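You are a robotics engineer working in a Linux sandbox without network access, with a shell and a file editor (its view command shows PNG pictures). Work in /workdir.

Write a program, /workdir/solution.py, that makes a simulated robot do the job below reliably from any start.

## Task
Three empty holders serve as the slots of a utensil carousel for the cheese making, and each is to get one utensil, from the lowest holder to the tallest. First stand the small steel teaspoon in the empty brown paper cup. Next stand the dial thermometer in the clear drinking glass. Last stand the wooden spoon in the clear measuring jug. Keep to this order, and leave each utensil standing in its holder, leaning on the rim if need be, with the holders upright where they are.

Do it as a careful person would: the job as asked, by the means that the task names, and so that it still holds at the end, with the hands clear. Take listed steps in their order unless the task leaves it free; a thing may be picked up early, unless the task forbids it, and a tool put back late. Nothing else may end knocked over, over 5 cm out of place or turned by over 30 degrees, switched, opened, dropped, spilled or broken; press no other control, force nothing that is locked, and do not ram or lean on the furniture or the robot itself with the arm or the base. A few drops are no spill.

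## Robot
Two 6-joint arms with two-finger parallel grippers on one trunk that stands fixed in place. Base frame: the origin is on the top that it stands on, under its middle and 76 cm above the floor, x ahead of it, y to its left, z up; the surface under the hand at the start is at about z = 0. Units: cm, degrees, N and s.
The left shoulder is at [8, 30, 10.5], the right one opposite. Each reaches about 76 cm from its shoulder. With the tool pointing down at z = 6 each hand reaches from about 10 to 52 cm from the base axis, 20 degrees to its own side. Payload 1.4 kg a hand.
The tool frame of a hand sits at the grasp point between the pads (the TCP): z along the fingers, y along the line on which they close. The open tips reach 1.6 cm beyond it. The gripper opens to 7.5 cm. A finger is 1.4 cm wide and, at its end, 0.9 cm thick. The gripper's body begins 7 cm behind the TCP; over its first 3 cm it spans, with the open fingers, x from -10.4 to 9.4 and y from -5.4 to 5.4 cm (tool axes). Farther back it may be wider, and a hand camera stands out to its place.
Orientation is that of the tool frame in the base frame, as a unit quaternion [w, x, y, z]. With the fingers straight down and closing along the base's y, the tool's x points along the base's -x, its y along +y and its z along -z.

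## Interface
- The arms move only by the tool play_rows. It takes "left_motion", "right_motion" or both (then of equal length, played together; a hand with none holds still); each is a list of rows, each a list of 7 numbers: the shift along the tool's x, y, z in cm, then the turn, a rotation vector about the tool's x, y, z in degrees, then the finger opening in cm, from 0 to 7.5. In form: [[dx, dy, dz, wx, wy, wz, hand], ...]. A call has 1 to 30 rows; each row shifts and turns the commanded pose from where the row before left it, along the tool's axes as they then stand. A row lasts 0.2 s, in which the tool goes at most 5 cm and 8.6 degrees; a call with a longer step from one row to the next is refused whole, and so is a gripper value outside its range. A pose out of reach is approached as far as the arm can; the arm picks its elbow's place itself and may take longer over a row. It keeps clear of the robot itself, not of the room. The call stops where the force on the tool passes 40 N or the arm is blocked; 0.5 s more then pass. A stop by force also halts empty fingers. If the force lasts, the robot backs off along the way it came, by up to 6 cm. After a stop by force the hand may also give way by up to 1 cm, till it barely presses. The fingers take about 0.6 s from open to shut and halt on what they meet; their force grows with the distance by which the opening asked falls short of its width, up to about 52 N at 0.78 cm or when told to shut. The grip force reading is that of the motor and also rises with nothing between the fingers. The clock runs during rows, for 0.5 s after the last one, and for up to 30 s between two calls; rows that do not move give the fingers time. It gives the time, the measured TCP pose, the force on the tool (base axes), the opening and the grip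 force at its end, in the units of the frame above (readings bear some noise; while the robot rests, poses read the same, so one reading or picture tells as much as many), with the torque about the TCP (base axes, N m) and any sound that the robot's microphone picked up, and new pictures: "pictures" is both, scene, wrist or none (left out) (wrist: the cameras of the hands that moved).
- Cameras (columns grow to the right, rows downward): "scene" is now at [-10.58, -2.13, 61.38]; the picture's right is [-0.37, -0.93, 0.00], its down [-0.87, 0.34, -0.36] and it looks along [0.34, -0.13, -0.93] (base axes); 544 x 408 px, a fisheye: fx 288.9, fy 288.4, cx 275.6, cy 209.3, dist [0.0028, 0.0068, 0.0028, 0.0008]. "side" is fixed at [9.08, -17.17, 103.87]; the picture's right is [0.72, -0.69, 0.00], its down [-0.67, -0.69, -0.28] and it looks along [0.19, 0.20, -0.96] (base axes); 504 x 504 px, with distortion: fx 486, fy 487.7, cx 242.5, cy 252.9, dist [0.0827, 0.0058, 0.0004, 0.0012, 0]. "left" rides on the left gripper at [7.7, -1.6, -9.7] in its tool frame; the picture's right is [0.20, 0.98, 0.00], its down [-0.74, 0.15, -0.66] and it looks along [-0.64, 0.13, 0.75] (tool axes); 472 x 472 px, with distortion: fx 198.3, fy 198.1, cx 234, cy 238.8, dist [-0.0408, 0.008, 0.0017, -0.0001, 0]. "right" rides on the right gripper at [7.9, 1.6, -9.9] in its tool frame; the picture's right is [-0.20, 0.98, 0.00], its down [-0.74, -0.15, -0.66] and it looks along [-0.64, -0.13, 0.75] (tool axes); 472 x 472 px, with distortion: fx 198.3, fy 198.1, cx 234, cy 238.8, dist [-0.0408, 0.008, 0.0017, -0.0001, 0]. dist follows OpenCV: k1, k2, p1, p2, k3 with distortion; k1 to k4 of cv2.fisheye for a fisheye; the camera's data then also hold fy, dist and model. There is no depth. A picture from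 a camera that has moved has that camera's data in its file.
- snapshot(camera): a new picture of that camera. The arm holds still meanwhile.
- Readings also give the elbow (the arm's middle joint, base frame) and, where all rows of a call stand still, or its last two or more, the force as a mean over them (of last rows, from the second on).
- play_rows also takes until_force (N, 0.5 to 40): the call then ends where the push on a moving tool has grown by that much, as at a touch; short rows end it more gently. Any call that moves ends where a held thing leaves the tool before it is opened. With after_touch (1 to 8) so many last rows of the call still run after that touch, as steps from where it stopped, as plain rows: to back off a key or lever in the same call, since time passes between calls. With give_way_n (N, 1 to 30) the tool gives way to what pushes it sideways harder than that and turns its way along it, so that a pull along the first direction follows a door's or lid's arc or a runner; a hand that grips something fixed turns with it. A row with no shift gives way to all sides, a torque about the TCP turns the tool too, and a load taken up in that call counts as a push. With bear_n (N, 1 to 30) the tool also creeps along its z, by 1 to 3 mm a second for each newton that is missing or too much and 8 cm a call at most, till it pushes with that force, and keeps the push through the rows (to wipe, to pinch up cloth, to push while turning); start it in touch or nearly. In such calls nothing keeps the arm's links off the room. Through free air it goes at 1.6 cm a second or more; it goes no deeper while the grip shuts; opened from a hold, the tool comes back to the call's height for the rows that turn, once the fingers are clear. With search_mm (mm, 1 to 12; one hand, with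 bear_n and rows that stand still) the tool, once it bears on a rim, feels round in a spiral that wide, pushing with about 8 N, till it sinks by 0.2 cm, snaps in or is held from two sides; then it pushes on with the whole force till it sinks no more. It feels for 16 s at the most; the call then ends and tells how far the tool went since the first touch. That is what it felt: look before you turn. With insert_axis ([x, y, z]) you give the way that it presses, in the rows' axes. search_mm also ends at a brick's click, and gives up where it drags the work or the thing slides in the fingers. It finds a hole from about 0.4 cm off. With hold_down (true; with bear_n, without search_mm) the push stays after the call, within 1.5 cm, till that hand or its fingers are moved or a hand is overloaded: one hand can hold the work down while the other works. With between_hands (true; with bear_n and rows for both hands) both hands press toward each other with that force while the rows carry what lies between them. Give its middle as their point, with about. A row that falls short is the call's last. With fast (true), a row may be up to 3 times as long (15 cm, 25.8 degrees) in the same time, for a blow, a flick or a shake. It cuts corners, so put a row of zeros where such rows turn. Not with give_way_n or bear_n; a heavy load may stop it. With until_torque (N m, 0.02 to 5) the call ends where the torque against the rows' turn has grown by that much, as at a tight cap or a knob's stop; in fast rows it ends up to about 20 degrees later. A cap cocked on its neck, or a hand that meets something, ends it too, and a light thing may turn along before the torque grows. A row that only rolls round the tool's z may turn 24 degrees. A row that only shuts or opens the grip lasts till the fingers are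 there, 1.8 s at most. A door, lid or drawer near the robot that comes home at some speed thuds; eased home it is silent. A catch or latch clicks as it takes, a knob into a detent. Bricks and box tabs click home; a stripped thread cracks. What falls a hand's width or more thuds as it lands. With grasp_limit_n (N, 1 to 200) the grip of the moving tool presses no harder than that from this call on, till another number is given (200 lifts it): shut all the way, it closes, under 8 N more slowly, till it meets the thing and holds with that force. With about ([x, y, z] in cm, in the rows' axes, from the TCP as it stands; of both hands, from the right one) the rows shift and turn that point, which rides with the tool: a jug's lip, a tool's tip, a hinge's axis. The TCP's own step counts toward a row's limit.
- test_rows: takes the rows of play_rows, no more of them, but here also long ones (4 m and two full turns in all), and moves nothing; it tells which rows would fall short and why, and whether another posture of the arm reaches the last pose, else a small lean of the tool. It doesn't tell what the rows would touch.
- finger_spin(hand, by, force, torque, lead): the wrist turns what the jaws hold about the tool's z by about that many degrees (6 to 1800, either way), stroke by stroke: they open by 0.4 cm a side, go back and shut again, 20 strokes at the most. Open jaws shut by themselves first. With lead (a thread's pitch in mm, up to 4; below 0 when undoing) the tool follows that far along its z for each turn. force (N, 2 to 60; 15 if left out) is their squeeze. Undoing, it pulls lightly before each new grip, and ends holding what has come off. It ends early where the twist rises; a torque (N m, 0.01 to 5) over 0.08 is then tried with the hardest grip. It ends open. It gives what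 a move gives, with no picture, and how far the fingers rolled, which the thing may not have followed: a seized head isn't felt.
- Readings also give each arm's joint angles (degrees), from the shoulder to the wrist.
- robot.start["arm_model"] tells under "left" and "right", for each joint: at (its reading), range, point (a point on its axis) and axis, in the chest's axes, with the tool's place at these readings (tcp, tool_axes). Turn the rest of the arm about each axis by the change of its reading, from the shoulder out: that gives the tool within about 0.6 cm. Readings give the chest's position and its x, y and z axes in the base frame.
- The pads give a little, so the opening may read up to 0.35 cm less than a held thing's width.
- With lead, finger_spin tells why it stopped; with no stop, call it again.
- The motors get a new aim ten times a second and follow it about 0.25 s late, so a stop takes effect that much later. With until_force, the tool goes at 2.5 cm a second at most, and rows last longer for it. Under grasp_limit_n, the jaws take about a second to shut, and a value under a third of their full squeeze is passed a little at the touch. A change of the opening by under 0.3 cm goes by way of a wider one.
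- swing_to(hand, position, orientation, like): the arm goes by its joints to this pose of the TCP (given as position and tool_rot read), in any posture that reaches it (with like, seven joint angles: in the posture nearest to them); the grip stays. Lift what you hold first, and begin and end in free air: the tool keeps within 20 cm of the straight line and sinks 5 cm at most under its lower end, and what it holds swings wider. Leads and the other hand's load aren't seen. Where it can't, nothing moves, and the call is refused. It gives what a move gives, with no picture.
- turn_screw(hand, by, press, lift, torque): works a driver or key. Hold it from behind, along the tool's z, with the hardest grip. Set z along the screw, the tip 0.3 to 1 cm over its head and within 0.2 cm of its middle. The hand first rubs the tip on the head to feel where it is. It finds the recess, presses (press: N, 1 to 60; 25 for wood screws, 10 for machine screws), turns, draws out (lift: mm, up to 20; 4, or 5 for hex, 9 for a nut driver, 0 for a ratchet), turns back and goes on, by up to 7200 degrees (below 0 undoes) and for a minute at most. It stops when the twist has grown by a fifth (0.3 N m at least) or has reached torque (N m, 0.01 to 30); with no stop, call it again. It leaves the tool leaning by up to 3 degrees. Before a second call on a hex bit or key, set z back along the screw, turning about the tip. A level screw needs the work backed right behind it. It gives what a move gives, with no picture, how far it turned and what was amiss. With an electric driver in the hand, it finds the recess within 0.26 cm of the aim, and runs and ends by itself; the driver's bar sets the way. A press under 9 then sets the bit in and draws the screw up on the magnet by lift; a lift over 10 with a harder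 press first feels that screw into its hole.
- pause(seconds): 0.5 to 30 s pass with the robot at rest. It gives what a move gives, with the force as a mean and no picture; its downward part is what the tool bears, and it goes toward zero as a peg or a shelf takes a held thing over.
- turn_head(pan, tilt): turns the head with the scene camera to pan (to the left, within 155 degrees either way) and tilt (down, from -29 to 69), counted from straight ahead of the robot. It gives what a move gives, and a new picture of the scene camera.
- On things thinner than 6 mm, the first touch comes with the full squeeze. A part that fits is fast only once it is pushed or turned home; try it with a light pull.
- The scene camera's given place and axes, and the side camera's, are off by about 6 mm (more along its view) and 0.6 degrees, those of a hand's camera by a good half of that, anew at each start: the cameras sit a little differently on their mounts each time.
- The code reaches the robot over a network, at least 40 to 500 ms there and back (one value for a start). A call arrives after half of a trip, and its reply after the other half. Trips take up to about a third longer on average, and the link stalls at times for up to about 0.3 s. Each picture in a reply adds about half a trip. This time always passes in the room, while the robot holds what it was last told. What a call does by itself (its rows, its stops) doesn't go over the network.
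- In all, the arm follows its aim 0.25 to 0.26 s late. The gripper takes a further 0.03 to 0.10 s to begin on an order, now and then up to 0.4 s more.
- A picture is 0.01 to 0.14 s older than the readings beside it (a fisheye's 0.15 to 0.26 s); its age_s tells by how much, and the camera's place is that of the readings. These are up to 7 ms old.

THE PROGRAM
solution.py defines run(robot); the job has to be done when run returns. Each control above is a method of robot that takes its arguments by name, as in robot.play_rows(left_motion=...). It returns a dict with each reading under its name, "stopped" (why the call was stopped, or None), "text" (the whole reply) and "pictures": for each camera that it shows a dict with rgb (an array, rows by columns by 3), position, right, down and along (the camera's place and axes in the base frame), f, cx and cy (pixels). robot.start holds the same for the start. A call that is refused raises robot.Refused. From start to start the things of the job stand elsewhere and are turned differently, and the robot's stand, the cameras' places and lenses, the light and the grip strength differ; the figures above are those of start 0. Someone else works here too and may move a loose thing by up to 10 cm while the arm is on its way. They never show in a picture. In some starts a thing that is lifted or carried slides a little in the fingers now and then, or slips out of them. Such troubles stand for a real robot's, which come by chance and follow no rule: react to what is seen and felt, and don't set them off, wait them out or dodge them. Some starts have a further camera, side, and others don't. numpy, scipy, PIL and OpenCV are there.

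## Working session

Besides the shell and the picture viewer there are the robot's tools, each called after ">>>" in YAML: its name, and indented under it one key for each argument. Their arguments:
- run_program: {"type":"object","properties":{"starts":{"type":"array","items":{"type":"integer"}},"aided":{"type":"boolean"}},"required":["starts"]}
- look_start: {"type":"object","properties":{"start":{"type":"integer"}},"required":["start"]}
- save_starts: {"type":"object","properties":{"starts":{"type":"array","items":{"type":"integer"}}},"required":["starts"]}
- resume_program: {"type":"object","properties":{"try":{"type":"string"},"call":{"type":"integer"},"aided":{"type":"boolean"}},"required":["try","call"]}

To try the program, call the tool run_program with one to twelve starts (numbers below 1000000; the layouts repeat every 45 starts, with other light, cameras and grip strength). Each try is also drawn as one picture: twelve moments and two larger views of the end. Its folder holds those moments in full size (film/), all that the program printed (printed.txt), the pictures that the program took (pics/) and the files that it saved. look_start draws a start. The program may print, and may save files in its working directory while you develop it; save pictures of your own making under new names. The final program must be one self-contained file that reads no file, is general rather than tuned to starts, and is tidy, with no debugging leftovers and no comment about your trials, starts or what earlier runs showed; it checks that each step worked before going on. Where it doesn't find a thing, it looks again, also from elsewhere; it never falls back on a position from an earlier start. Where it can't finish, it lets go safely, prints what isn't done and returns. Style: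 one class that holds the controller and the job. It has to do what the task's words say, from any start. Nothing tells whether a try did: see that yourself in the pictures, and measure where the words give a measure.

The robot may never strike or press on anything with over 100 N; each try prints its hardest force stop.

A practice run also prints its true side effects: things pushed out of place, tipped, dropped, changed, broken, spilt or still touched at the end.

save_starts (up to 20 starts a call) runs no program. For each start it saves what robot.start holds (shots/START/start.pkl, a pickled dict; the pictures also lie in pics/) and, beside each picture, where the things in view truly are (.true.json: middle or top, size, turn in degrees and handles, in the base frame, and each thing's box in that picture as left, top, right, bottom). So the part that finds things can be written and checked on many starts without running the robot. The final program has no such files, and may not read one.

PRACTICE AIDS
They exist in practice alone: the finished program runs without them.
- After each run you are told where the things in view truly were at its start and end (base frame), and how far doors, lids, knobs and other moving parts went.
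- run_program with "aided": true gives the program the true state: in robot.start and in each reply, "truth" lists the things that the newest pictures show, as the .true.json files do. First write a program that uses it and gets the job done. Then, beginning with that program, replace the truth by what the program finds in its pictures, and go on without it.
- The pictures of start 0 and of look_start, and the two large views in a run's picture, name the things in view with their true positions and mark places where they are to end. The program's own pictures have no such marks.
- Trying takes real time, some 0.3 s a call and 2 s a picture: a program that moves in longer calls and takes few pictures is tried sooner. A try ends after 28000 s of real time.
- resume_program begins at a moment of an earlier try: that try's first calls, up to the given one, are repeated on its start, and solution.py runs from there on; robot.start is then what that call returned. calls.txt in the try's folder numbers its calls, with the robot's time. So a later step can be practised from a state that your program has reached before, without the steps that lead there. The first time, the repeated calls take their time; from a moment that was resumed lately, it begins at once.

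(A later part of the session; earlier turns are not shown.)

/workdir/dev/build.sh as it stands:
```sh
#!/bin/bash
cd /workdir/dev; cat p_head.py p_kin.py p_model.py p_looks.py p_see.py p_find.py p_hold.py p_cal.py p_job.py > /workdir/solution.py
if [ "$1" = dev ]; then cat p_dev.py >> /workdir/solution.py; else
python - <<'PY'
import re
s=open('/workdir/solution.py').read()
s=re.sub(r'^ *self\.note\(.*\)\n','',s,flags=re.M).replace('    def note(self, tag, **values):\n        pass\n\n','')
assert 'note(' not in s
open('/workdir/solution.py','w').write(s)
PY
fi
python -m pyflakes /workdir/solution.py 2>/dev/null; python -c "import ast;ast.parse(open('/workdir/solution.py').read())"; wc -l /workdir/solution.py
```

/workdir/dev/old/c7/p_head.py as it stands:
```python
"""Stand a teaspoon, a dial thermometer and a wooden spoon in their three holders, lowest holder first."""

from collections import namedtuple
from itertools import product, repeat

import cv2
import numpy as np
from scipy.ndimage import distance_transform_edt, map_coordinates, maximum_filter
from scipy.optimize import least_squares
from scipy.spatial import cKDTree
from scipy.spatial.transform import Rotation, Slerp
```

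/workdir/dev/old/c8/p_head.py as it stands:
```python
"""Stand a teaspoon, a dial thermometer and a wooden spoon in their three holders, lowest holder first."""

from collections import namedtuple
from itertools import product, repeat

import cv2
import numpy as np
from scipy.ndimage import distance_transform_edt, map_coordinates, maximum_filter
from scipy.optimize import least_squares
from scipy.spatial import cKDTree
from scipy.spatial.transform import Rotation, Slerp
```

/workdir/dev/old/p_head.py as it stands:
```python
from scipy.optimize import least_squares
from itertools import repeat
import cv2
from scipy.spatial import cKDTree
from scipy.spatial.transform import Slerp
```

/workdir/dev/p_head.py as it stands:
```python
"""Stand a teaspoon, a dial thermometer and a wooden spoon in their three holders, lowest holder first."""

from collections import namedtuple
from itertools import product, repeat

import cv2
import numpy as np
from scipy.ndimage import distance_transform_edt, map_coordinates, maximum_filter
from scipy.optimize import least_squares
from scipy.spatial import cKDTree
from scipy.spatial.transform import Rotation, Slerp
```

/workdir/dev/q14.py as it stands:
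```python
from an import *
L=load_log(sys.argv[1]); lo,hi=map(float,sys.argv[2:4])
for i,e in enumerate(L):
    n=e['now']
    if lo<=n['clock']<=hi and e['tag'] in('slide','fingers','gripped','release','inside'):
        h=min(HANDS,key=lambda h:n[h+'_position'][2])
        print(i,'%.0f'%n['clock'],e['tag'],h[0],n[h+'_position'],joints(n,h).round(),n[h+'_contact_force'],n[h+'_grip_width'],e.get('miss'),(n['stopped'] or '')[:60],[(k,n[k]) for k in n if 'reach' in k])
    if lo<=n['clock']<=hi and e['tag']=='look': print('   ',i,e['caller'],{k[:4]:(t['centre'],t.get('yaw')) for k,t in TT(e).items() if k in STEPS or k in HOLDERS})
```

View /workdir/view/sheet.png

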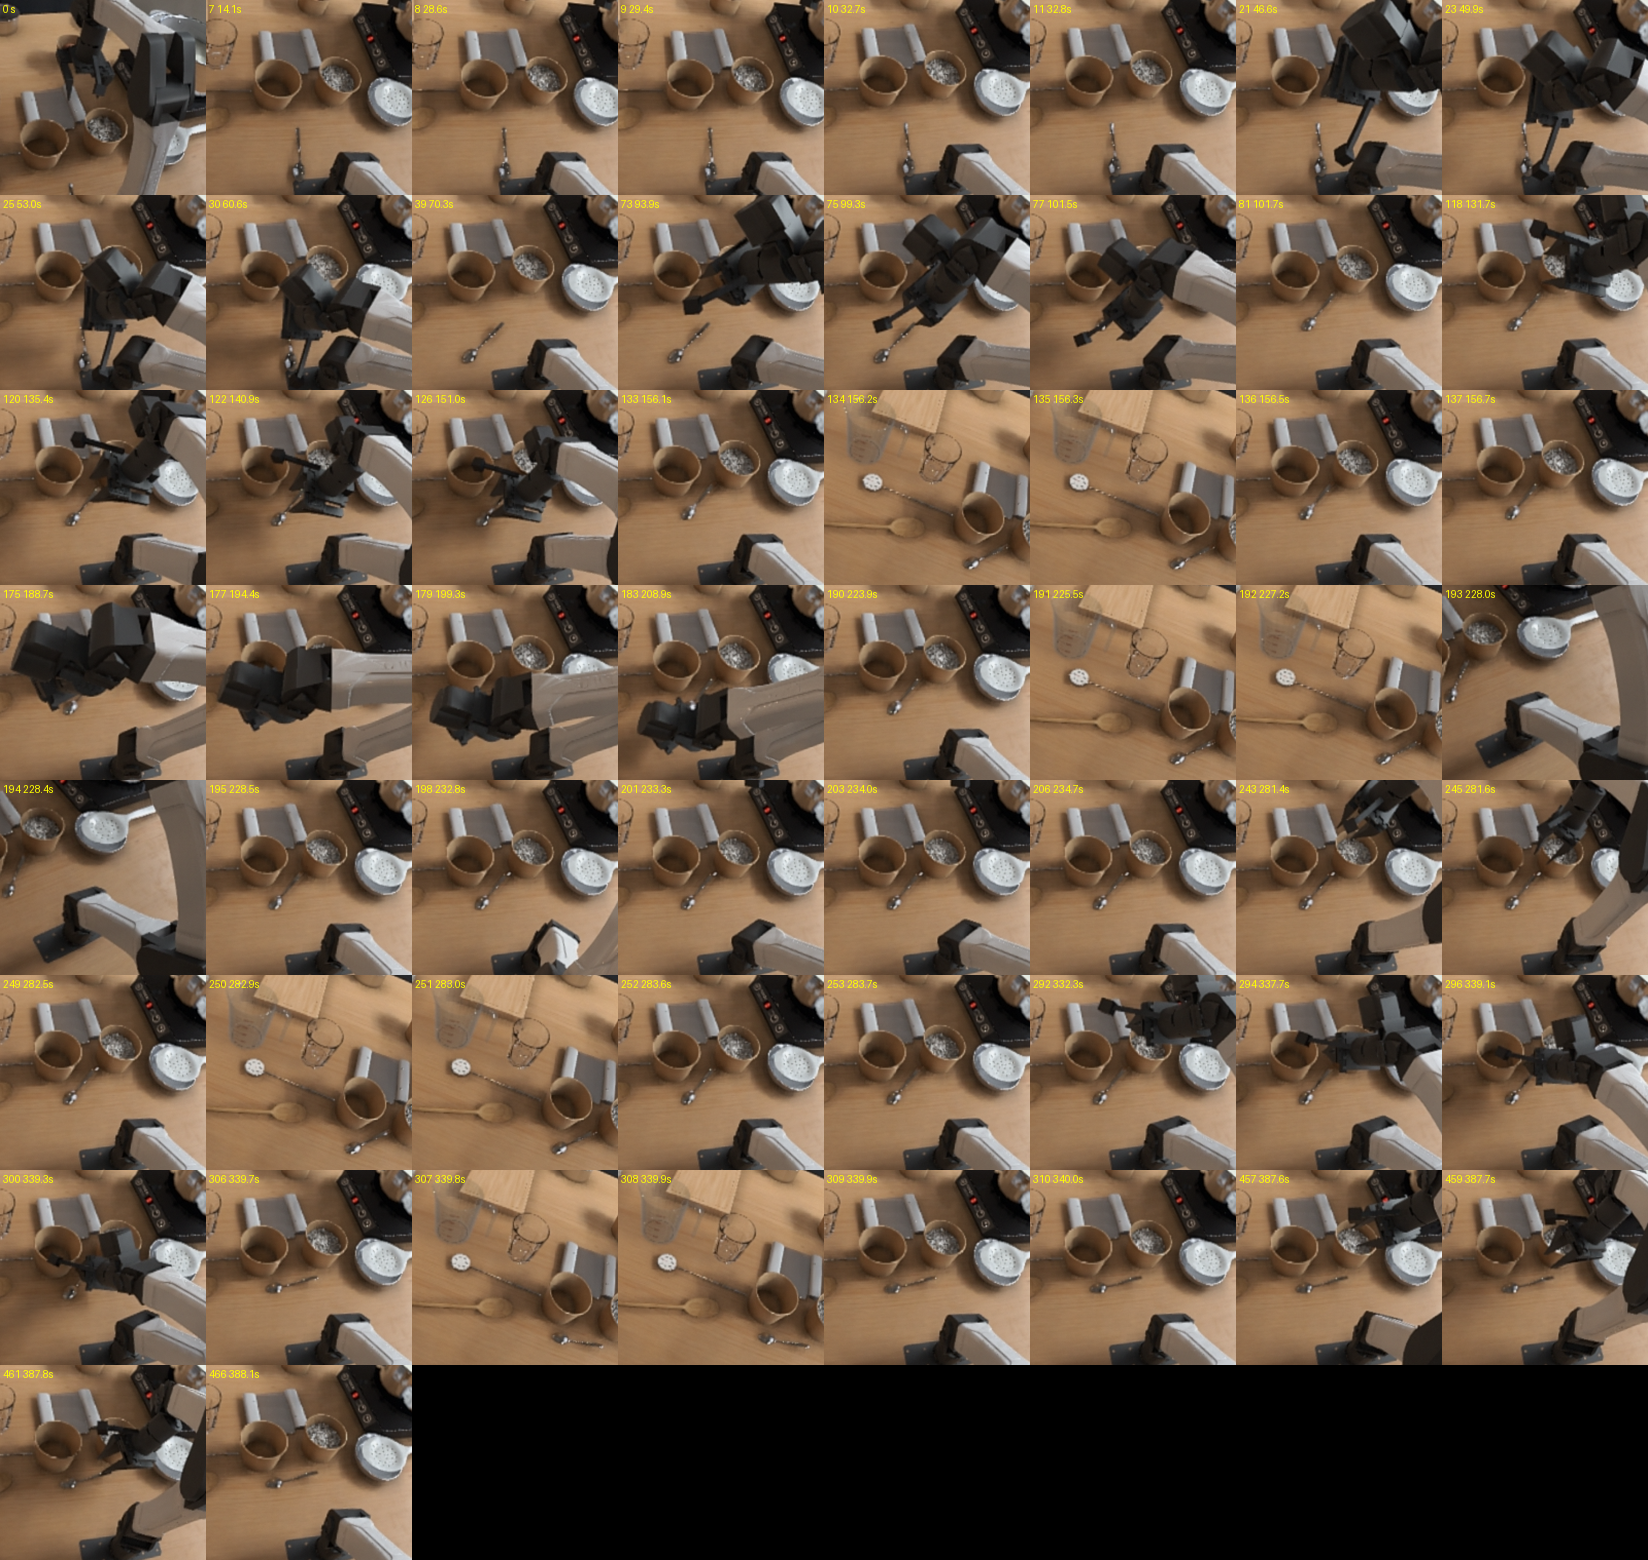

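```bash
cd /workdir/dev; ./build.sh dev; cat judge.py | head -50
```

```text
1527 /workdir/solution.py
"""Summarise aided dev runs: truth at the end against the holders."""
from an import *
for f in sorted(sum((glob.glob(f'/workdir/runs/{k}*/log.pkl') for k in sys.argv[1:]),[])):
    L=pickle.load(open(f,'rb')); first={}; last={}
    for e in L:
        for n,t in TT(e).items(): first.setdefault(n,t); last[n]=t
    o=''
    for n,h in STEPS.items():
        c=np.array(last[h]['centre'][:2])-(1.4*heading(last[h]['yaw'])[:2] if 'jug' in h else 0)
        end,d=ends(last[n]); r=np.linalg.norm(end[:2]-c)
        o+=f" | {n[:4]} r{r:.1f} z{last[n]['centre'][2]:.1f} mv{np.linalg.norm(np.subtract(last[h]['centre'],first[h]['centre'])):.1f}"
    cnt=lambda t:sum(e['tag']==t for e in L)
    print(f[14:26],'%.0f'%L[-1]['now']['clock'],o,'| ch',cnt('choose'),'grip',cnt('gripped'),'ins',cnt('inside'))
```

>>> run_program:
  starts: [189,190,191,192,193,194,195,196,197,198,199,200]
  aided: true

```text
start 189: the program ran to its end; ended at 337 s after 145 calls; force stops 0; side effects: none; picture: runs/043_start189/film.png
truly, at the start (base frame, cm): teaspoon middle [13.0, -13.5, 0.7], turned -150.0 degrees; paper cup middle [30.9, -20.1, 4.0], turned -94.0 degrees; dial thermometer middle [28.2, 13.5, 0.6], turned 104.0 degrees; drinking glass middle [45.9, -8.3, 5.6], turned -160.0 degrees; wooden spoon middle [17.5, 14.7, 0.8], turned -90.0 degrees; measuring jug middle [43.8, 8.5, 7.3], turned 90.0 degrees; ricotta basket middle [47.0, 33.5, 3.6], turned -90.0 degrees; dough scraper middle [46.1, -28.2, 0.9], turned -93.0 degrees; dough scraper middle [47.7, -32.4, 0.6], turned 90.0 degrees; paper cup of salt middle [33.1, -39.7, 4.0], turned 10.0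 degrees; ricotta basket middle [60.0, 34.0, 3.6], turned -73.0 degrees; ladle middle [26.5, 57.0, 4.4], turned -88.0 degrees; hob plus button middle [40.6, -57.7, 3.8], slid to -0.0 (shut 0.0, open 0.2); colander middle [52.0, 55.0, 6.3], turned -70.0 degrees; hob minus button middle [44.6, -57.7, 3.8], slid to -0.0 (shut 0.0, open 0.2); steel dish middle [27.7, -56.5, 1.6], turned -90.0 degrees
truly, at the end (base frame, cm): teaspoon middle [31.8, -19.2, 5.5], turned -138.0 degrees; paper cup middle [30.9, -20.1, 4.0], turned -94.0 degrees; dial thermometer middle [46.4, -12.2, 11.1], turned 100.0 degrees; drinking glass middle [45.9, -8.3, 5.6], turned -160.0 degrees; wooden spoon middle [44.0, 2.5, 12.5], turned 86.0 degrees; measuring jug middle [43.8, 8.5, 7.3], turned 90.0 degrees
truly, parts that move: hob plus button slides from 0 (shut) to 2 (open) mm: -0 at the start, -0 to -0 on the way, -0 at the end; hob minus button slides from 0 (shut) to 2 (open) mm: -0 at the start, -0 to -0 on the way, -0 at the end
disturbed 136.7 ['pape', 'drin', 'meas', 'dial'] [0.03 0.11 0.1  1.01]
clock 336.2 cpu 133

start 190: the program ran to its end; ended at 262 s after 95 calls; force stops 0; side effects: none; picture: runs/043_start190/film.png
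truly, at the start (base frame, cm): teaspoon middle [19.8, -5.6, 0.7], turned 90.0 degrees; paper cup middle [37.0, -18.0, 4.0], turned -90.0 degrees; dial thermometer middle [38.5, -0.4, 0.6], turned -90.0 degrees; drinking glass middle [51.4, -8.2, 5.6], turned 14.0 degrees; wooden spoon middle [19.1, 13.0, 0.8], turned 148.0 degrees; measuring jug middle [51.3, 8.8, 7.3], turned 99.0 degrees; paper cup of salt middle [38.1, -34.7, 4.0], turned 10.0 degrees; ricotta basket middle [52.0, 38.5, 3.6], turned -90.0 degrees; dough scraper middle [52.7, -27.4, 0.6], turned 90.0 degrees; dough scraper middle [51.1, -23.2, 0.9], turned -93.0 degrees; hob plus button middle [45.6, -52.7, 3.8], slid to -0.0 (shut 0.0, open 0.2); steel dish middle [32.7, -51.5, 1.6], turned -90.0 degrees; hob minus button middle [49.6, -52.7, 3.8], slid to -0.0 (shut 0.0, open 0.2); ladle middle [31.5, 62.0, 4.4], turned -88.0 degrees; ricotta basket middle [65.0, 39.0, 3.6], turned -73.0 degrees; egg middle [71.1, -36.5, 3.3], turned 23.0 degrees
truly, at the end (base frame, cm): teaspoon middle [37.9, -19.9, 5.7], turned 77.0 degrees; paper cup middle [37.1, -18.3, 4.0], turned -86.0 degrees; dial thermometer middle [53.5, -11.4, 11.1], turned 116.0 degrees; drinking glass middle [51.7, -7.8, 5.6], turned 7.0 degrees; wooden spoon middle [49.5, 4.1, 12.9], turned 51.0 degrees; measuring jug middle [51.3, 8.8, 7.3], turned 99.0 degrees
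truly, parts that move: hob plus button slides from 0 (shut) to 2 (open) mm: -0 at the start, -0 to -0 on the way, -0 at the end; hob minus button slides from 0 (shut) to 2 (open) mm: -0 at the start, -0 to -0 on the way, -0 at the end; hob power button slides from 0 (shut) to 2 (open) mm: -0 at the start, -0 to -0 on the way, -0 at the end
clock 261.6 cpu 106

start 191: the program ran to its end; ended at 377 s after 228 calls; force stops 0; side effects: none; picture: runs/043_start191/film.png
truly, at the start (base frame, cm): teaspoon middle [19.6, -19.3, 0.7], turned 29.0 degrees; paper cup middle [37.0, -13.0, 4.0], turned -90.0 degrees; dial thermometer middle [20.0, 2.7, 0.6], turned -154.0 degrees; drinking glass middle [49.3, -4.0, 5.6], turned -94.0 degrees; wooden spoon middle [18.7, 18.5, 0.8], turned 9.0 degrees; measuring jug middle [50.2, 17.1, 7.3], turned -87.0 degrees; paper cup of salt middle [38.1, -29.7, 4.0], turned 10.0 degrees; dough scraper middle [52.7, -22.4, 0.6], turned 90.0 degrees; ricotta basket middle [52.0, 43.5, 3.6], turned -90.0 degrees; hob plus button middle [45.6, -47.7, 3.8], slid to -0.0 (shut 0.0, open 0.2); steel dish middle [32.7, -46.5, 1.6], turned -90.0 degrees; hob minus button middle [49.6, -47.7, 3.8], slid to -0.0 (shut 0.0, open 0.2); dough scraper middle [51.1, -18.2, 0.9], turned -93.0 degrees; ricotta basket middle [65.0, 44.0, 3.6], turned -73.0 degrees; skimmer middle [33.8, -59.6, 2.0], turned -86.0 degrees; hob power button middle [64.0, -47.7, 3.8], slid to -0.0 (shut 0.0, open 0.2)
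truly, at the end (base frame, cm): teaspoon middle [37.1, -14.6, 5.7], turned 97.0 degrees; paper cup middle [37.0, -13.0, 4.0], turned -90.0 degrees; dial thermometer middle [46.4, -1.2, 11.1], turned -46.0 degrees; drinking glass middle [49.3, -4.0, 5.6], turned -93.0 degrees; wooden spoon middle [50.5, 14.8, 12.9], turned 94.0 degrees; measuring jug middle [50.2, 17.2, 7.3], turned -86.0 degrees
truly, parts that move: hob plus button slides from 0 (shut) to 2 (open) mm: -0 at the start, -0 to -0 on the way, -0 at the end; hob minus button slides from 0 (shut) to 2 (open) mm: -0 at the start, -0 to -0 on the way, -0 at the end; hob power button slides from 0 (shut) to 2 (open) mm: -0 at the start, -0 to -0 on the way, -0 at the end
disturbed 60.6 ['pape', 'drin', 'meas', 'teas'] [0.16 0.03 0.01 0.76]
disturbed 119.1 ['pape', 'drin', 'meas'] [0.07 0.47 0.02]
clock 377.3 cpu 169

start 192: the program ran to its end; ended at 348 s after 118 calls; force stops 0; side effects: none; picture: runs/043_start192/film.png
truly, at the start (base frame, cm): teaspoon middle [20.3, -16.3, 0.7], turned -35.0 degrees; paper cup middle [37.0, -13.0, 4.0], turned -90.0 degrees; dial thermometer middle [37.4, 25.4, 0.6], turned 83.0 degrees; drinking glass middle [53.5, 0.2, 5.6], turned -116.0 degrees; wooden spoon middle [24.3, 16.4, 0.8], turned -106.0 degrees; measuring jug middle [52.5, 21.5, 7.3], turned 89.0 degrees; paper cup of salt middle [38.1, -29.7, 4.0], turned 10.0 degrees; dough scraper middle [52.7, -22.4, 0.6], turned 90.0 degrees; hob plus button middle [45.6, -47.7, 3.8], slid to -0.0 (shut 0.0, open 0.2); ricotta basket middle [52.0, 43.5, 3.6], turned -90.0 degrees; steel dish middle [32.7, -46.5, 1.6], turned -90.0 degrees; hob minus button middle [49.6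, -47.7, 3.8], slid to -0.0 (shut 0.0, open 0.2); dough scraper middle [51.1, -18.2, 0.9], turned -93.0 degrees; ricotta basket middle [65.0, 44.0, 3.6], turned -73.0 degrees; skimmer middle [33.8, -59.6, 2.0], turned -86.0 degrees; hob power button middle [64.0, -47.7, 3.8], slid to -0.0 (shut 0.0, open 0.2)
truly, at the end (base frame, cm): teaspoon middle [37.4, -11.8, 5.6], turned -118.0 degrees; paper cup middle [37.0, -13.0, 4.0], turned -90.0 degrees; dial thermometer middle [52.3, -3.5, 11.2], turned 71.0 degrees; drinking glass middle [53.5, 0.2, 5.6], turned -116.0 degrees; wooden spoon middle [52.3, 15.5, 12.5], turned 96.0 degrees; measuring jug middle [52.5, 21.5, 7.3], turned 90.0 degrees
truly, parts that move: hob plus button slides from 0 (shut) to 2 (open) mm: -0 at the start, -0 to -0 on the way, -0 at the end; hob minus button slides from 0 (shut) to 2 (open) mm: -0 at the start, -0 to -0 on the way, -0 at the end; hob power button slides from 0 (shut) to 2 (open) mm: -0 at the start, -0 to -0 on the way, -0 at the end
STOP 211.5  wooden spoon 4.01
disturbed 260.2 ['wood'] [0.49]
clock 347.7 cpu 159

start 193: the program ran to its end; ended at 465 s after 176 calls; force stops 0; side effects: none; picture: runs/043_start193/film.png
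truly, at the start (base frame, cm): teaspoon middle [21.7, -4.5, 0.7], turned -178.0 degrees; paper cup middle [37.0, -13.0, 4.0], turned -90.0 degrees; dial thermometer middle [38.5, 4.6, 0.6], turned -90.0 degrees; drinking glass middle [52.9, -2.2, 5.6], turned 9.0 degrees; wooden spoon middle [21.5, 17.9, 0.8], turned 105.0 degrees; measuring jug middle [48.0, 18.5, 7.3], turned -90.0 degrees; paper cup of salt middle [38.1, -29.7, 4.0], turned 10.0 degrees; dough scraper middle [52.7, -22.4, 0.6], turned 90.0 degrees; hob plus button middle [45.6, -47.7, 3.8], slid to -0.0 (shut 0.0, open 0.2); steel dish middle [32.7, -46.5, 1.6], turned -90.0 degrees; hob minus button middle [49.6, -47.7, 3.8], slid to -0.0 (shut 0.0, open 0.2); dough scraper middle [51.1, -18.2, 0.9], turned -93.0 degrees; ricotta basket middle [52.0, 43.5, 3.6], turned -90.0 degrees; skimmer middle [33.8, -59.6, 2.0], turned -86.0 degrees; ladle middle [31.5, 67.0, 4.4], turned -88.0 degrees; paper cup of eggs middle [73.3, -32.8, 3.7], turned -70.0 degrees
truly, at the end (base frame, cm): teaspoon middle [36.9, -14.5, 5.6], turned 96.0 degrees; paper cup middle [37.0, -13.0, 4.0], turned -90.0 degrees; dial thermometer middle [56.0, -4.7, 11.1], turned 143.0 degrees; drinking glass middle [52.9, -2.2, 5.6], turned 9.0 degrees; wooden spoon middle [48.5, 16.3, 12.9], turned 98.0 degrees; measuring jug middle [48.0, 18.6, 7.3], turned -90.0 degrees
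truly, parts that move: hob plus button slides from 0 (shut) to 2 (open) mm: -0 at the start, -0 to -0 on the way, -0 at the end; hob minus button slides from 0 (shut) to 2 (open) mm: -0 at the start, -0 to -0 on the way, -0 at the end; hob power button slides from 0 (shut) to 2 (open) mm: -0 at the start, -0 to -0 on the way, -0 at the end
STOP 207.3  dial thermometer 3.41
STOP 326.4  wooden spoon 4.01
STOP 383.3  wooden spoon 4.0
clock 464.5 cpu 209

start 194: the program ran to its end; ended at 693 s after 306 calls; force stops 0; side effects: none; picture: runs/043_start194/film.png
truly, at the start (base frame, cm): teaspoon middle [24.0, -17.6, 0.7], turned -127.0 degrees; paper cup middle [37.0, -13.0, 4.0], turned -90.0 degrees; dial thermometer middle [38.5, 4.6, 0.6], turned -90.0 degrees; drinking glass middle [51.8, 0.1, 5.6], turned -122.0 degrees; wooden spoon middle [20.9, 11.5, 0.8], turned -36.0 degrees; measuring jug middle [48.0, 18.5, 7.3], turned -90.0 degrees; paper cup of salt middle [38.1, -29.7, 4.0], turned 10.0 degrees; dough scraper middle [52.7, -22.4, 0.6], turned 90.0 degrees; hob plus button middle [45.6, -47.7, 3.8], slid to -0.0 (shut 0.0, open 0.2); steel dish middle [32.7, -46.5, 1.6], turned -90.0 degrees; hob minus button middle [49.6, -47.7, 3.8], slid to -0.0 (shut 0.0, open 0.2); dough scraper middle [51.1, -18.2, 0.9], turned -93.0 degrees; ricotta basket middle [52.0, 43.5, 3.6], turned -90.0 degrees; skimmer middle [33.8, -59.6, 2.0], turned -86.0 degrees; ladle middle [31.5, 67.0, 4.4], turned -88.0 degrees; hob power button middle [64.0, -47.7, 3.8], slid to -0.0 (shut 0.0, open 0.2)
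truly, at the end (base frame, cm): teaspoon middle [37.9, -11.8, 5.6], turned -94.0 degrees; paper cup middle [37.0, -13.0, 4.0], turned -90.0 degrees; dial thermometer middle [55.3, -1.8, 11.1], turned 150.0 degrees; drinking glass middle [51.8, 0.0, 5.6], turned -121.0 degrees; wooden spoon middle [48.4, 16.3, 12.9], turned 99.0 degrees; measuring jug middle [48.0, 18.6, 7.3], turned -90.0 degrees
truly, parts that move: hob plus button slides from 0 (shut) to 2 (open) mm: -0 at the start, -0 to -0 on the way, -0 at the end; hob minus button slides from 0 (shut) to 2 (open) mm: -0 at the start, -0 to -0 on the way, -0 at the end; hob power button slides from 0 (shut) to 2 (open) mm: -0 at the start, -0 to -0 on the way, -0 at the end
disturbed 182.1 ['pape', 'drin', 'meas', 'teas'] [0.59 0.04 0.01 0.06]
STOP 236.0  teaspoon 3.41
clock 692.4 cpu 283

start 195: the program ran to its end; ended at 459 s after 195 calls; force stops 0; side effects: none; picture: runs/043_start195/film.png
truly, at the start (base frame, cm): teaspoon middle [20.5, -0.2, 0.7], turned -175.0 degrees; paper cup middle [37.0, -13.0, 4.0], turned -90.0 degrees; dial thermometer middle [38.5, 4.6, 0.6], turned -90.0 degrees; drinking glass middle [52.8, 2.1, 5.6], turned -89.0 degrees; wooden spoon middle [19.1, 15.2, 0.8], turned -25.0 degrees; measuring jug middle [48.0, 18.5, 7.3], turned -90.0 degrees; paper cup of salt middle [38.1, -29.7, 4.0], turned 10.0 degrees; dough scraper middle [52.7, -22.4, 0.6], turned 90.0 degrees; hob plus button middle [45.6, -47.7, 3.8], slid to -0.0 (shut 0.0, open 0.2); steel dish middle [32.7, -46.5, 1.6], turned -90.0 degrees; hob minus button middle [49.6, -47.7, 3.8], slid to -0.0 (shut 0.0, open 0.2); dough scraper middle [51.1, -18.2, 0.9], turned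 -93.0 degrees; ricotta basket middle [52.0, 43.5, 3.6], turned -90.0 degrees; skimmer middle [33.8, -59.6, 2.0], turned -86.0 degrees; hob power button middle [64.0, -47.7, 3.8], slid to -0.0 (shut 0.0, open 0.2); ladle middle [31.5, 67.0, 4.4], turned -88.0 degrees
truly, at the end (base frame, cm): teaspoon middle [36.8, -14.7, 5.6], turned 57.0 degrees; paper cup middle [36.9, -13.2, 4.0], turned -89.0 degrees; dial thermometer middle [56.2, 0.1, 11.1], turned 151.0 degrees; drinking glass middle [52.8, 2.1, 5.6], turned -89.0 degrees; wooden spoon middle [44.7, 21.8, 12.9], turned -34.0 degrees; measuring jug middle [48.0, 18.5, 7.3], turned -90.0 degrees
truly, parts that move: hob plus button slides from 0 (shut) to 2 (open) mm: -0 at the start, -0 to -0 on the way, -0 at the end; hob minus button slides from 0 (shut) to 2 (open) mm: -0 at the start, -0 to -0 on the way, -0 at the end; hob power button slides from 0 (shut) to 2 (open) mm: -0 at the start, -0 to -0 on the way, -0 at the end; dial turns from 0 (shut) to 355 (open) degrees: 0 at the start, 0 to 0 on the way, 0 at the end
disturbed 56.4 ['pape', 'drin', 'meas', 'teas'] [0.14 0.01 0.04 0.78]
clock 459.1 cpu 195

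start 196: the program ran to its end; ended at 311 s after 92 calls; force stops 0; side effects: none; picture: runs/043_start196/film.png
truly, at the start (base frame, cm): teaspoon middle [23.0, -17.2, 0.7], turned -45.0 degrees; paper cup middle [37.0, -13.0, 4.0], turned -90.0 degrees; dial thermometer middle [38.5, 4.6, 0.6], turned -90.0 degrees; drinking glass middle [51.7, 3.1, 5.6], turned -5.0 degrees; wooden spoon middle [24.2, 15.3, 0.8], turned 57.0 degrees; measuring jug middle [48.0, 18.5, 7.3], turned -90.0 degrees; paper cup of salt middle [38.1, -29.7, 4.0], turned 10.0 degrees; dough scraper middle [52.7, -22.4, 0.6], turned 90.0 degrees; hob plus button middle [45.6, -47.7, 3.8], slid to -0.0 (shut 0.0, open 0.2); steel dish middle [32.7, -46.5, 1.6], turned -90.0 degrees; ricotta basket middle [52.0, 43.5, 3.6], turned -90.0 degrees; hob minus button middle [49.6, -47.7, 3.8], slid to -0.0 (shut 0.0, open 0.2); dough scraper middle [51.1, -18.2, 0.9], turned -93.0 degrees; skimmer middle [33.8, -59.6, 2.0], turned -86.0 degrees; ricotta basket middle [65.0, 44.0, 3.6], turned -73.0 degrees; ladle middle [31.5, 67.0, 4.4], turned -88.0 degrees
truly, at the end (base frame, cm): teaspoon middle [37.8, -11.8, 5.7], turned -110.0 degrees; paper cup middle [36.9, -13.3, 4.0], turned -89.0 degrees; dial thermometer middle [53.2, 0.6, 11.1], turned 129.0 degrees; drinking glass middle [50.9, 4.0, 5.6], turned -6.0 degrees; wooden spoon middle [51.3, 16.9, 12.9], turned 44.0 degrees; measuring jug middle [53.6, 18.5, 7.3], turned -90.0 degrees
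truly, parts that move: hob plus button slides from 0 (shut) to 2 (open) mm: -0 at the start, -0 to -0 on the way, -0 at the end; hob minus button slides from 0 (shut) to 2 (open) mm: -0 at the start, -0 to -0 on the way, -0 at the end
disturbed 132.7 ['pape', 'drin', 'meas', 'dial'] [ 0.06  0.18  1.48 -0.  ]
clock 310.8 cpu 128

start 197: the program ran to its end; ended at 381 s after 153 calls; force stops 0; side effects: none; picture: runs/043_start197/film.png
truly, at the start (base frame, cm): teaspoon middle [17.5, -14.6, 0.7], turned -98.0 degrees; paper cup middle [37.0, -13.0, 4.0], turned -90.0 degrees; dial thermometer middle [38.5, 4.6, 0.6], turned -90.0 degrees; drinking glass middle [50.4, -3.0, 5.6], turned -73.0 degrees; wooden spoon middle [17.8, 9.5, 0.8], turned -92.0 degrees; measuring jug middle [50.5, 23.3, 7.3], turned -79.0 degrees; paper cup of salt middle [38.1, -29.7, 4.0], turned 10.0 degrees; dough scraper middle [52.7, -22.4, 0.6], turned 90.0 degrees; hob plus button middle [45.6, -47.7, 3.8], slid to -0.0 (shut 0.0, open 0.2); steel dish middle [32.7, -46.5, 1.6], turned -90.0 degrees; hob minus button middle [49.6, -47.7, 3.8], slid to -0.0 (shut 0.0, open 0.2); dough scraper middle [51.1, -18.2, 0.9], turned -93.0 degrees; ricotta basket middle [52.0, 43.5, 3.6], turned -90.0 degrees; skimmer middle [33.8, -59.6, 2.0], turned -86.0 degrees; hob power button middle [64.0, -47.7, 3.8], slid to -0.0 (shut 0.0, open 0.2); egg middle [71.1, -31.5, 3.3], turned 23.0 degrees
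truly, at the end (base frame, cm): teaspoon middle [38.2, -11.6, 5.7], turned -114.0 degrees; paper cup middle [37.0, -13.0, 4.0], turned -90.0 degrees; dial thermometer middle [49.8, 0.8, 11.2], turned -80.0 degrees; drinking glass middle [50.4, -3.0, 5.6], turned -73.0 degrees; wooden spoon middle [49.6, 20.8, 13.0], turned 67.0 degrees; measuring jug middle [50.5, 23.3, 7.3], turned -79.0 degrees
truly, parts that move: hob plus button slides from 0 (shut) to 2 (open) mm: -0 at the start, -0 to -0 on the way, -0 at the end; hob minus button slides from 0 (shut) to 2 (open) mm: -0 at the start, -0 to -0 on the way, -0 at the end; hob power button slides from 0 (shut) to 2 (open) mm: -0 at the start, -0 to -0 on the way, -0 at the end
disturbed 56.7 ['pape', 'drin', 'meas', 'teas'] [0.1  0.03 0.03 0.57]
STOP 279.6  wooden spoon 4.0
clock 380.3 cpu 158

start 198: the program ran to its end; ended at 248 s after 108 calls; force stops 0; side effects: none; picture: runs/043_start198/film.png
truly, at the start (base frame, cm): teaspoon middle [22.4, -30.1, 0.7], turned 59.0 degrees; paper cup middle [37.0, -23.0, 4.0], turned -90.0 degrees; dial thermometer middle [31.8, 19.8, 0.6], turned 83.0 degrees; drinking glass middle [44.8, -8.6, 5.6], turned -60.0 degrees; wooden spoon middle [17.8, 9.4, 0.8], turned 109.0 degrees; measuring jug middle [48.1, 15.0, 7.3], turned -154.0 degrees; paper cup of salt middle [38.1, -39.7, 4.0], turned 10.0 degrees; ricotta basket middle [52.0, 33.5, 3.6], turned -90.0 degrees; dough scraper middle [51.1, -28.2, 0.9], turned -93.0 degrees; dough scraper middle [52.7, -32.4, 0.6], turned 90.0 degrees; ladle middle [31.5, 57.0, 4.4], turned -88.0 degrees; ricotta basket middle [65.0, 34.0, 3.6], turned -73.0 degrees; hob plus button middle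 [45.6, -57.7, 3.8], slid to -0.0 (shut 0.0, open 0.2); steel dish middle [32.7, -56.5, 1.6], turned -90.0 degrees; hob minus button middle [49.6, -57.7, 3.8], slid to -0.0 (shut 0.0, open 0.2); colander middle [57.0, 55.0, 6.3], turned -70.0 degrees
truly, at the end (base frame, cm): teaspoon middle [37.7, -21.2, 5.8], turned -129.0 degrees; paper cup middle [37.0, -23.0, 4.0], turned -90.0 degrees; dial thermometer middle [45.1, -12.5, 11.1], turned 97.0 degrees; drinking glass middle [44.8, -8.6, 5.6], turned -60.0 degrees; wooden spoon middle [50.6, 12.1, 12.9], turned 105.0 degrees; measuring jug middle [48.1, 15.0, 7.3], turned -154.0 degrees
truly, parts that move: hob plus button slides from 0 (shut) to 2 (open) mm: -0 at the start, -0 to -0 on the way, -0 at the end; hob minus button slides from 0 (shut) to 2 (open) mm: -0 at the start, -0 to -0 on the way, -0 at the end
clock 248.1 cpu 107

start 199: the program ran to its end; ended at 234 s after 120 calls; force stops 0; side effects: none; picture: runs/043_start199/film.png
truly, at the start (base frame, cm): teaspoon middle [21.0, -5.0, 0.7], turned -140.0 degrees; paper cup middle [32.0, -18.0, 4.0], turned -90.0 degrees; dial thermometer middle [33.5, -0.4, 0.6], turned -90.0 degrees; drinking glass middle [48.6, -9.5, 5.6], turned -94.0 degrees; wooden spoon middle [11.2, 12.4, 0.8], turned 173.0 degrees; measuring jug middle [45.1, 23.2, 7.3], turned 175.0 degrees; paper cup of salt middle [33.1, -34.7, 4.0], turned 10.0 degrees; dough scraper middle [47.7, -27.4, 0.6], turned 90.0 degrees; dough scraper middle [46.1, -23.2, 0.9], turned -93.0 degrees; ricotta basket middle [47.0, 38.5, 3.6], turned -90.0 degrees; hob plus button middle [40.6, -52.7, 3.8], slid to -0.0 (shut 0.0, open 0.2); hob minus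 button middle [44.6, -52.7, 3.8], slid to -0.0 (shut 0.0, open 0.2); ladle middle [26.5, 62.0, 4.4], turned -88.0 degrees; steel dish middle [27.7, -51.5, 1.6], turned -90.0 degrees; egg middle [66.1, -36.5, 3.3], turned 23.0 degrees; hob power button middle [59.0, -52.7, 3.8], slid to -0.0 (shut 0.0, open 0.2)
truly, at the end (base frame, cm): teaspoon middle [32.8, -17.2, 5.6], turned -138.0 degrees; paper cup middle [31.9, -18.1, 4.0], turned -90.0 degrees; dial thermometer middle [46.9, -5.8, 11.0], turned -70.0 degrees; drinking glass middle [48.6, -9.5, 5.6], turned -94.0 degrees; wooden spoon middle [49.4, 20.5, 12.9], turned 139.0 degrees; measuring jug middle [45.1, 23.2, 7.3], turned 175.0 degrees
truly, parts that move: hob plus button slides from 0 (shut) to 2 (open) mm: -0 at the start, -0 to -0 on the way, -0 at the end; hob minus button slides from 0 (shut) to 2 (open) mm: -0 at the start, -0 to -0 on the way, -0 at the end; hob power button slides from 0 (shut) to 2 (open) mm: -0 at the start, -0 to -0 on the way, -0 at the end
clock 233.8 cpu 103

start 200: the program ran to its end; ended at 398 s after 134 calls; force stops 0; side effects: none; picture: runs/043_start200/film.png
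truly, at the start (base frame, cm): teaspoon middle [16.1, -3.2, 0.7], turned 88.0 degrees; paper cup middle [37.0, -13.0, 4.0], turned -90.0 degrees; dial thermometer middle [37.8, 18.1, 0.6], turned 88.0 degrees; drinking glass middle [48.2, 2.7, 5.6], turned -105.0 degrees; wooden spoon middle [23.9, 23.1, 0.8], turned 106.0 degrees; measuring jug middle [51.0, 19.9, 7.3], turned -76.0 degrees; paper cup of salt middle [38.1, -29.7, 4.0], turned 10.0 degrees; dough scraper middle [52.7, -22.4, 0.6], turned 90.0 degrees; ricotta basket middle [52.0, 43.5, 3.6], turned -90.0 degrees; hob plus button middle [45.6, -47.7, 3.8], slid to -0.0 (shut 0.0, open 0.2); steel dish middle [32.7, -46.5, 1.6], turned -90.0 degrees; dough scraper middle [51.1, -18.2, 0.9], turned -93.0 degrees; hob minus button middle [49.6, -47.7, 3.8], slid to -0.0 (shut 0.0, open 0.2); ricotta basket middle [65.0, 44.0, 3.6], turned -73.0 degrees; skimmer middle [33.8, -59.6, 2.0], turned -86.0 degrees; ladle middle [31.5, 67.0, 4.4], turned -88.0 degrees
truly, at the end (base frame, cm): teaspoon middle [37.4, -14.3, 5.6], turned 79.0 degrees; paper cup middle [37.0, -13.0, 4.0], turned -90.0 degrees; dial thermometer middle [52.0, 3.7, 11.2], turned -165.0 degrees; drinking glass middle [48.2, 2.7, 5.6], turned -105.0 degrees; wooden spoon middle [49.0, 17.8, 12.9], turned 56.0 degrees; measuring jug middle [51.0, 19.9, 7.3], turned -76.0 degrees
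truly, parts that move: hob plus button slides from 0 (shut) to 2 (open) mm: -0 at the start, -0 to -0 on the way, -0 at the end; hob minus button slides from 0 (shut) to 2 (open) mm: -0 at the start, -0 to -0 on the way, -0 at the end; hob power button slides from 0 (shut) to 2 (open) mm: -0 at the start, -0 to -0 on the way, -0 at the end
STOP 232.3  wooden spoon 3.99
STOP 287.6  wooden spoon 4.01
clock 397.5 cpu 168
```

```bash
cd /workdir/dev; python judge.py 043; python q8.py 043 | cut -c1-200; python an.py 194 | cut -c1-230 | grep -v come_d | head -50
```

```text
043_start189 336  | teas r4.0 z5.5 mv0.0 | dial r2.0 z11.1 mv0.0 | wood r3.8 z12.5 mv0.0 | ch 4 grip 3 ins 3
043_start190 262  | teas r3.8 z5.7 mv0.3 | dial r1.0 z11.1 mv0.5 | wood r4.1 z12.9 mv0.0 | ch 3 grip 3 ins 3
043_start191 377  | teas r3.6 z5.7 mv0.0 | dial r1.2 z11.1 mv0.0 | wood r4.1 z12.9 mv0.1 | ch 5 grip 4 ins 3
043_start192 348  | teas r4.1 z5.6 mv0.0 | dial r1.7 z11.2 mv0.0 | wood r3.6 z12.5 mv0.0 | ch 5 grip 4 ins 3
043_start193 464  | teas r3.8 z5.6 mv0.0 | dial r1.1 z11.1 mv0.0 | wood r3.8 z12.9 mv0.1 | ch 7 grip 7 ins 3
043_start194 692  | teas r4.1 z5.6 mv0.0 | dial r1.3 z11.1 mv0.1 | wood r3.8 z12.9 mv0.1 | ch 10 grip 7 ins 3
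043_start195 459  | teas r4.0 z5.6 mv0.2 | dial r1.2 z11.1 mv0.0 | wood r3.9 z12.9 mv0.0 | ch 6 grip 5 ins 3
043_start196 311  | teas r3.6 z5.7 mv0.3 | dial r1.0 z11.1 mv1.2 | wood r3.9 z12.9 mv5.6 | ch 4 grip 3 ins 3
043_start197 380  | teas r3.3 z5.7 mv0.0 | dial r1.9 z11.2 mv0.0 | wood r4.0 z13.0 mv0.0 | ch 5 grip 4 ins 3
043_start198 248  | teas r3.4 z5.8 mv0.0 | dial r2.0 z11.1 mv0.0 | wood r4.0 z12.9 mv0.0 | ch 3 grip 3 ins 3
043_start199 234  | teas r4.0 z5.6 mv0.1 | dial r1.2 z11.0 mv0.0 | wood r4.0 z12.9 mv0.0 | ch 3 grip 3 ins 3
043_start200 398  | teas r4.0 z5.6 mv0.0 | dial r1.8 z11.2 mv0.0 | wood r4.0 z12.9 mv0.0 | ch 5 grip 5 ins 3
043_start196 measu (64, 'clear_view', None) -> 73 come_down None 133s [ 5.6 -0.1  0. ]
043_start196 drink (107, 'aim', 'dial thermometer') -> 118 set_in dial thermometer 211s [-0.8  0.9  0. ]
 s0.2/0 s0.1/0
2 14 begin
3 15 clear_ pap 1.18(0.1) dri 1.09(0.6) mea 0.93(0.5) woo 0.97(0.6) dia 1.24(0.2) tea 0.82(0.1)
10 35 clear_ pap 1.17(0.1) dri 1.10(0.6) mea 0.93(0.4) woo 0.99(0.2) dia 1.22(0.1) tea 0.82(0.1) | c3.6 (0.4 0.0 9.1)
33 85 clear_ pap 1.18(0.1) dri 1.11(0.6) mea 0.96(0.5) woo 0.98(0.2) dia 1.21(0.1) tea 0.81(0.1) | c5.3 (2.0 0.0 10.6)
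54 124 reach_ sh0.09 GRIP r teas w0.53 d[-0.1  0.2  0.7] s0.4/0 s0.1/1
83 160 clear_ pap 1.18(0.1) dri 1.11(0.6) mea 0.94(0.5) STAND -0.0 az-16/-122.0 z[-0.3, 1.8] woo 0.96(0.3) dia 1.22(0.1) tea 0.82(0.1) | c0.2 (0.0 0.0 0.2)
98 192 clear_ pap 1.17(0.1) dri 1.10(0.6) mea 0.94(0.5) woo 0.98(0.2) dia 1.21(0.1) tea 0.83(0.1) | c0.2 (0.0 0.0 0.2)
119 226 reach_ sh0.15 GRIP r teas w0.56 d[-0.6  0.3  0. ] s0.6/2 s!5.5/9
129 242 clear_ pap 1.17(0.1) dri 1.08(0.6) mea 0.95(0.5) STAND -0.0 az-17/-124.0 z[-0.4, 1.9] woo 1.00(0.2) dia 1.22(0.1) tea 0.97(0.3) | c0.2 (0.0 0.0 0.2)
151 276 reach_ sh0.10 GRIP r teas w0.59 d[-0.6  0.3  0.1] s0.7/1 s0.2/0 i0.0
162 290 aim w0.23 tiperr [ 1.1 -1.5  0.8] SLIP 0.0 [-0.6 -0.2 -0.3  1.9 -2.5] sh0.03,0.04,0.02 s0.2/0 s0.2/0 T0.3/0 IN d[ 0.1  0.2 -0. ]
173 300 set_in w0.23 tiperr [ 0.5 -1.5  0.7] sh0.03 s0.1/0
178 309 clear_ pap 1.17(0.1) dri 1.12(0.6) mea 0.95(0.5) STAND 3.6 az-78/-94.0 z[0.5, 10.7] woo 1.00(0.3) dia 1.24(0.1) tea 0.34 | c3.6 (0.2 0.0 5.5)
200 346 reach_ sh-0.00 GRIP l dial w0.22 d[ 0.9 -0.2  0.3] s0.6/2 s0.2/1
229 380 clear_ pap 1.07(0.1) dri 1.09(0.6) mea 0.95(0.5) STAND -1.1 az1/-90.0 z[0.0, 1.2] woo 1.00(0.2) dia 1.17(0.2) tea 0.34 | c0.2 (0.2 0.0 0.2)
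251 420 reach_ sh0.05 GRIP r dial w0.25 d[-0.1 -0.1 -0.2] s0.4/0 s0.2/0 i1.2
262 435 aim w0.25 tiperr [ 0.8 -3.3  1.6] SLIP 0.0 [-0.8  0.2  0.  -0.5  0.2] sh0.15,0.04,0.02 s0.1/0 s0.3/1 T!1.6/3 IN d[-0.4  1.   0.3]
273 445 set_in w0.21 tiperr [-0.4 -3.5  1.2] sh0.30 s0.5/1
278 455 clear_ pap 1.05(0.1) dri 1.00(0.6) mea 0.97(0.5) STAND 12.3 az152/150.0 z[-0.2, 22.5] woo 1.00(0.6) dia 0.29 tea 0.34 | c2.4 (0.0 0.0 2.4)
302 510 clear_ pap 1.04(0.1) dri 0.99(0.6) mea 0.96(0.5) woo 0.99(0.6) dia 0.22 tea 0.34 | c3.8 (0.5 0.0 4.7)
323 572 reach_ sh-0.03 GRIP l wood w0.99 d[ 0.  -0.3  0.7] s0.4/1 s0.2/0
352 609 clear_ pap 1.05(0.1) dri 0.98(0.6) mea 0.95(0.5) STAND -1.6 az18/-119.0 z[-0.5, 2.1] woo 0.99(0.5) dia 0.25 tea 0.34 | c0.2 (0.0 0.0 0.2)
374 653 reach_ sh-0.03 GRIP l wood w1.04 d[ 0.7 -0.4 -0. ] s0.7/2 s0.2/0 i0.4
385 669 aim w1.04 tiperr [ 1.6 -1.2  0.5] SLIP 0.0 [-1.5  0.2  0.  -0.  -2.7] sh0.08,0.02,0.03 s0.1/1
391 674 aim w1.04 tiperr [ 0.1 -0.6  0.9] SLIP 0.0 [-0.5 -0.5 -0.1  0.5  0.3] sh0.10,0.00,0.01 s0.1/1 s0.4/1 T0.0/1 IN d[-0. -0. -0.]
402 684 set_in w1.02 tiperr [-0.9 -1.3  1.8] sh0.01 s0.2/1
407 692 clear_ pap 1.05(0.1) dri 0.99(0.6) mea 0.97(0.4) STAND 16.6 az108/99.0 z[-0.3, 26.1] woo 0.43 dia 0.23 tea 0.34
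```

```bash
cd /workdir/dev; python an.py 196 170 225 | cut -c1-260; python q14.py 196 195 222 | cut -c1-330; for s in 190 039_start157 041_start167; do echo == $s; python an.py $s | grep -A3 "GRIP . dial" | cut -c1-230; done
```

```text
 s0.2/0
90 175 come_d sh0.09,0.18,0.08,0.07 lu 1.16 a0.6 l-0.0 y0 s0.1/0 s0.8/1 T!2.3/2
96 184 reach_ sh0.08 GRIP r dial w0.24 d[0.2 0.4 0.4] s0.8/1 s0.5/0 i1.4
107 199 aim w0.24 tiperr [ 0.1 -0.6 -0.8] SLIP 0.0 [ 0.5 -0.5 -0.3  0.2  0.6] sh0.00,0.16,0.03 s0.2/0 s0.4/0 T1.4/3 IN d[-0.1  0.1 -0. ]
118 211 set_in w0.24 tiperr [ 0.6 -1.7 -1. ] sh0.25 s0.5/1
123 221 clear_ pap 1.00(0.2) dri 0.75(0.4) mea 0.98(0.4) STAND 11.9 az130/129.0 z[-0.3, 22.5] woo 0.99(0.5) dia 0.26 tea 0.40 | c0.2 (0.0 0.0 0.2)
    107 aim {'teas': ([37.8, -11.8, 5.7], -110.0), 'pape': ([36.9, -13.3, 4.0], -89.0), 'dial': ([56.2, -3.1, 28.9], 133.0), 'drin': ([51.7, 3.1, 5.6], -5.0), 'wood': ([24.2, 15.3, 0.8], 57.0), 'meas': ([53.6, 18.4, 7.3], -90.0)}
111 203 slide r [58.72, -6.2, 31.9] [ 23.  14.  90. -14.   5.  30.] [3.1, 1.6, 1.1] 0.24 [ 0.   0.1 -0.2]  []
113 207 slide r [56.04, -2.9, 17.65] [ 29.  21. 115. -47.  11.  31.] [0.4, -0.4, 2.4] 0.24 [0.3 0.1 0.3]  []
115 210 slide r [54.73, -1.95, 15.23] [ 32.  24. 120. -57.  15.  29.] [2.0, -2.6, 4.0] 0.24 [ 0.5 -0.5  1.2]  []
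116 210 inside r [54.73, -1.95, 15.23] [ 32.  24. 120. -57.  15.  29.] [2.0, -2.6, 4.0] 0.24 None  []
    118 set_in {'teas': ([37.8, -11.8, 5.7], -110.0), 'pape': ([36.9, -13.3, 4.0], -89.0), 'dial': ([52.7, 0.9, 11.4], 127.0), 'drin': ([50.9, 4.0, 5.6], -6.0), 'wood': ([24.2, 15.3, 0.8], 57.0), 'meas': ([53.6, 18.4, 7.3], -90.0)}
120 213 fingers r [54.43, -1.49, 14.45] [ 32.  25. 120. -56.  14.  30.] [0.6, -0.6, 1.7] 1.85 None  []
121 214 fingers r [54.38, -1.49, 14.38] [ 32.  25. 120. -56.  14.  30.] [1.8, 0.5, -0.8] 4.53 None  []
122 216 slide r [50.6, -2.6, 14.87] [ 34.  17. 130. -56.  15.  30.] [2.9, 0.8, -1.1] 4.53 [ 0.   0.2 -0.5]  []
    123 clear_view {'teas': ([37.8, -11.8, 5.7], -110.0), 'pape': ([36.9, -13.3, 4.0], -89.0), 'dial': ([53.2, 0.6, 11.1], 129.0), 'drin': ([50.9, 4.0, 5.6], -6.0), 'wood': ([24.2, 15.3, 0.8], 57.0), 'meas': ([53.6, 18.4, 7.3], -90.0)}
== 190
80 135 reach_ sh0.02 GRIP r dial w0.23 d[0.6 0.  0.4] s0.5/1 s0.3/1 i1.6
91 150 aim w0.23 tiperr [-0.1 -3.6  1.2] SLIP 0.0 [ 0.  -0.4  0.   4.4 -2.8] sh0.05,0.09,0.04 s0.1/0
97 155 aim w0.23 tiperr [-0.2 -3.8  2.2] SLIP 0.0 [ 0.1  0.3 -0.  -0.4 -0.3] sh0.05,0.14,0.07 s0.1/0 s0.6/1 T!1.7/4 IN d[-0.5  0.6  0.4]
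108 166 set_in w0.23 tiperr [-0.5 -3.7  1.9] sh0.27 s!2.2/1
== 039_start157
193 328 reach_ sh0.02 GRIP r dial w0.24 d[-0.5 -0.  -0.1] s0.6/1 s0.1/0 i1.5
204 343 aim w0.24 tiperr [ 0.1 -1.  -1.3] SLIP 0.0 [-0.2 -0.4 -0.4  3.6 -0.4] sh0.08,0.03,0.03 s0.4/1 s0.3/0 T0.6/2 IN d[-0.2  0.4 -0.9]
215 353 set_in w0.24 tiperr [-0.4 -1.6 -0.6] sh0.25 s0.2/1
220 362 clear_ pap 1.04(0.0) dri 1.25(0.2) mea 1.04(0.1) STAND 11.7 az115/117.0 z[-0.3, 22.5] woo 1.02(1.3) dia 0.36 tea 0.33 | c0.3 (0.0 0.0 0.3)
== 041_start167
87 117 reach_ sh0.03 GRIP l dial w0.22 d[ 0.2  0.  -0.2] s0.7/1 s0.1/1
97 127 come_d w0.22 tiperr [-0.7  0.6  3.5] sh0.06,0.02,0.06 s0.3/1
102 130 come_d w0.22 tiperr [-0.2 -0.4  0.3] sh0.09,0.02,0.02 s0.1/0
107 133 come_d w0.22 tiperr [-0.2 -0.5  0.3] sh0.05,0.02,0.02 s0.0/0 T!1.5/1 s0.3/1
--
138 174 reach_ sh0.05 GRIP l dial w0.24 d[ 0.4 -0.3  0.2] s0.6/1 s0.1/0 i1.0
149 191 aim w0.24 tiperr [ 2.3 -2.1  0.1] SLIP 0.0 [-1.7  0.5 -0.3  2.9 -2.4] sh0.08,0.09,0.05 s0.2/0
155 194 aim w0.24 tiperr [ 0.6 -1.4  1. ] SLIP 0.0 [ 0.1  0.1 -0.1  3.  -2.8] sh0.08,0.12,0.01 s0.3/0
161 198 aim w0.24 tiperr [ 0.5 -0.7  1.9] SLIP 0.0 [ 0.2  0.1 -0.1 -0.6 -1.1] sh0.09,0.10,0.01 s0.1/1 s0.3/0 T!1.7/3 IN d[-0.1 -0.   0.2]
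```

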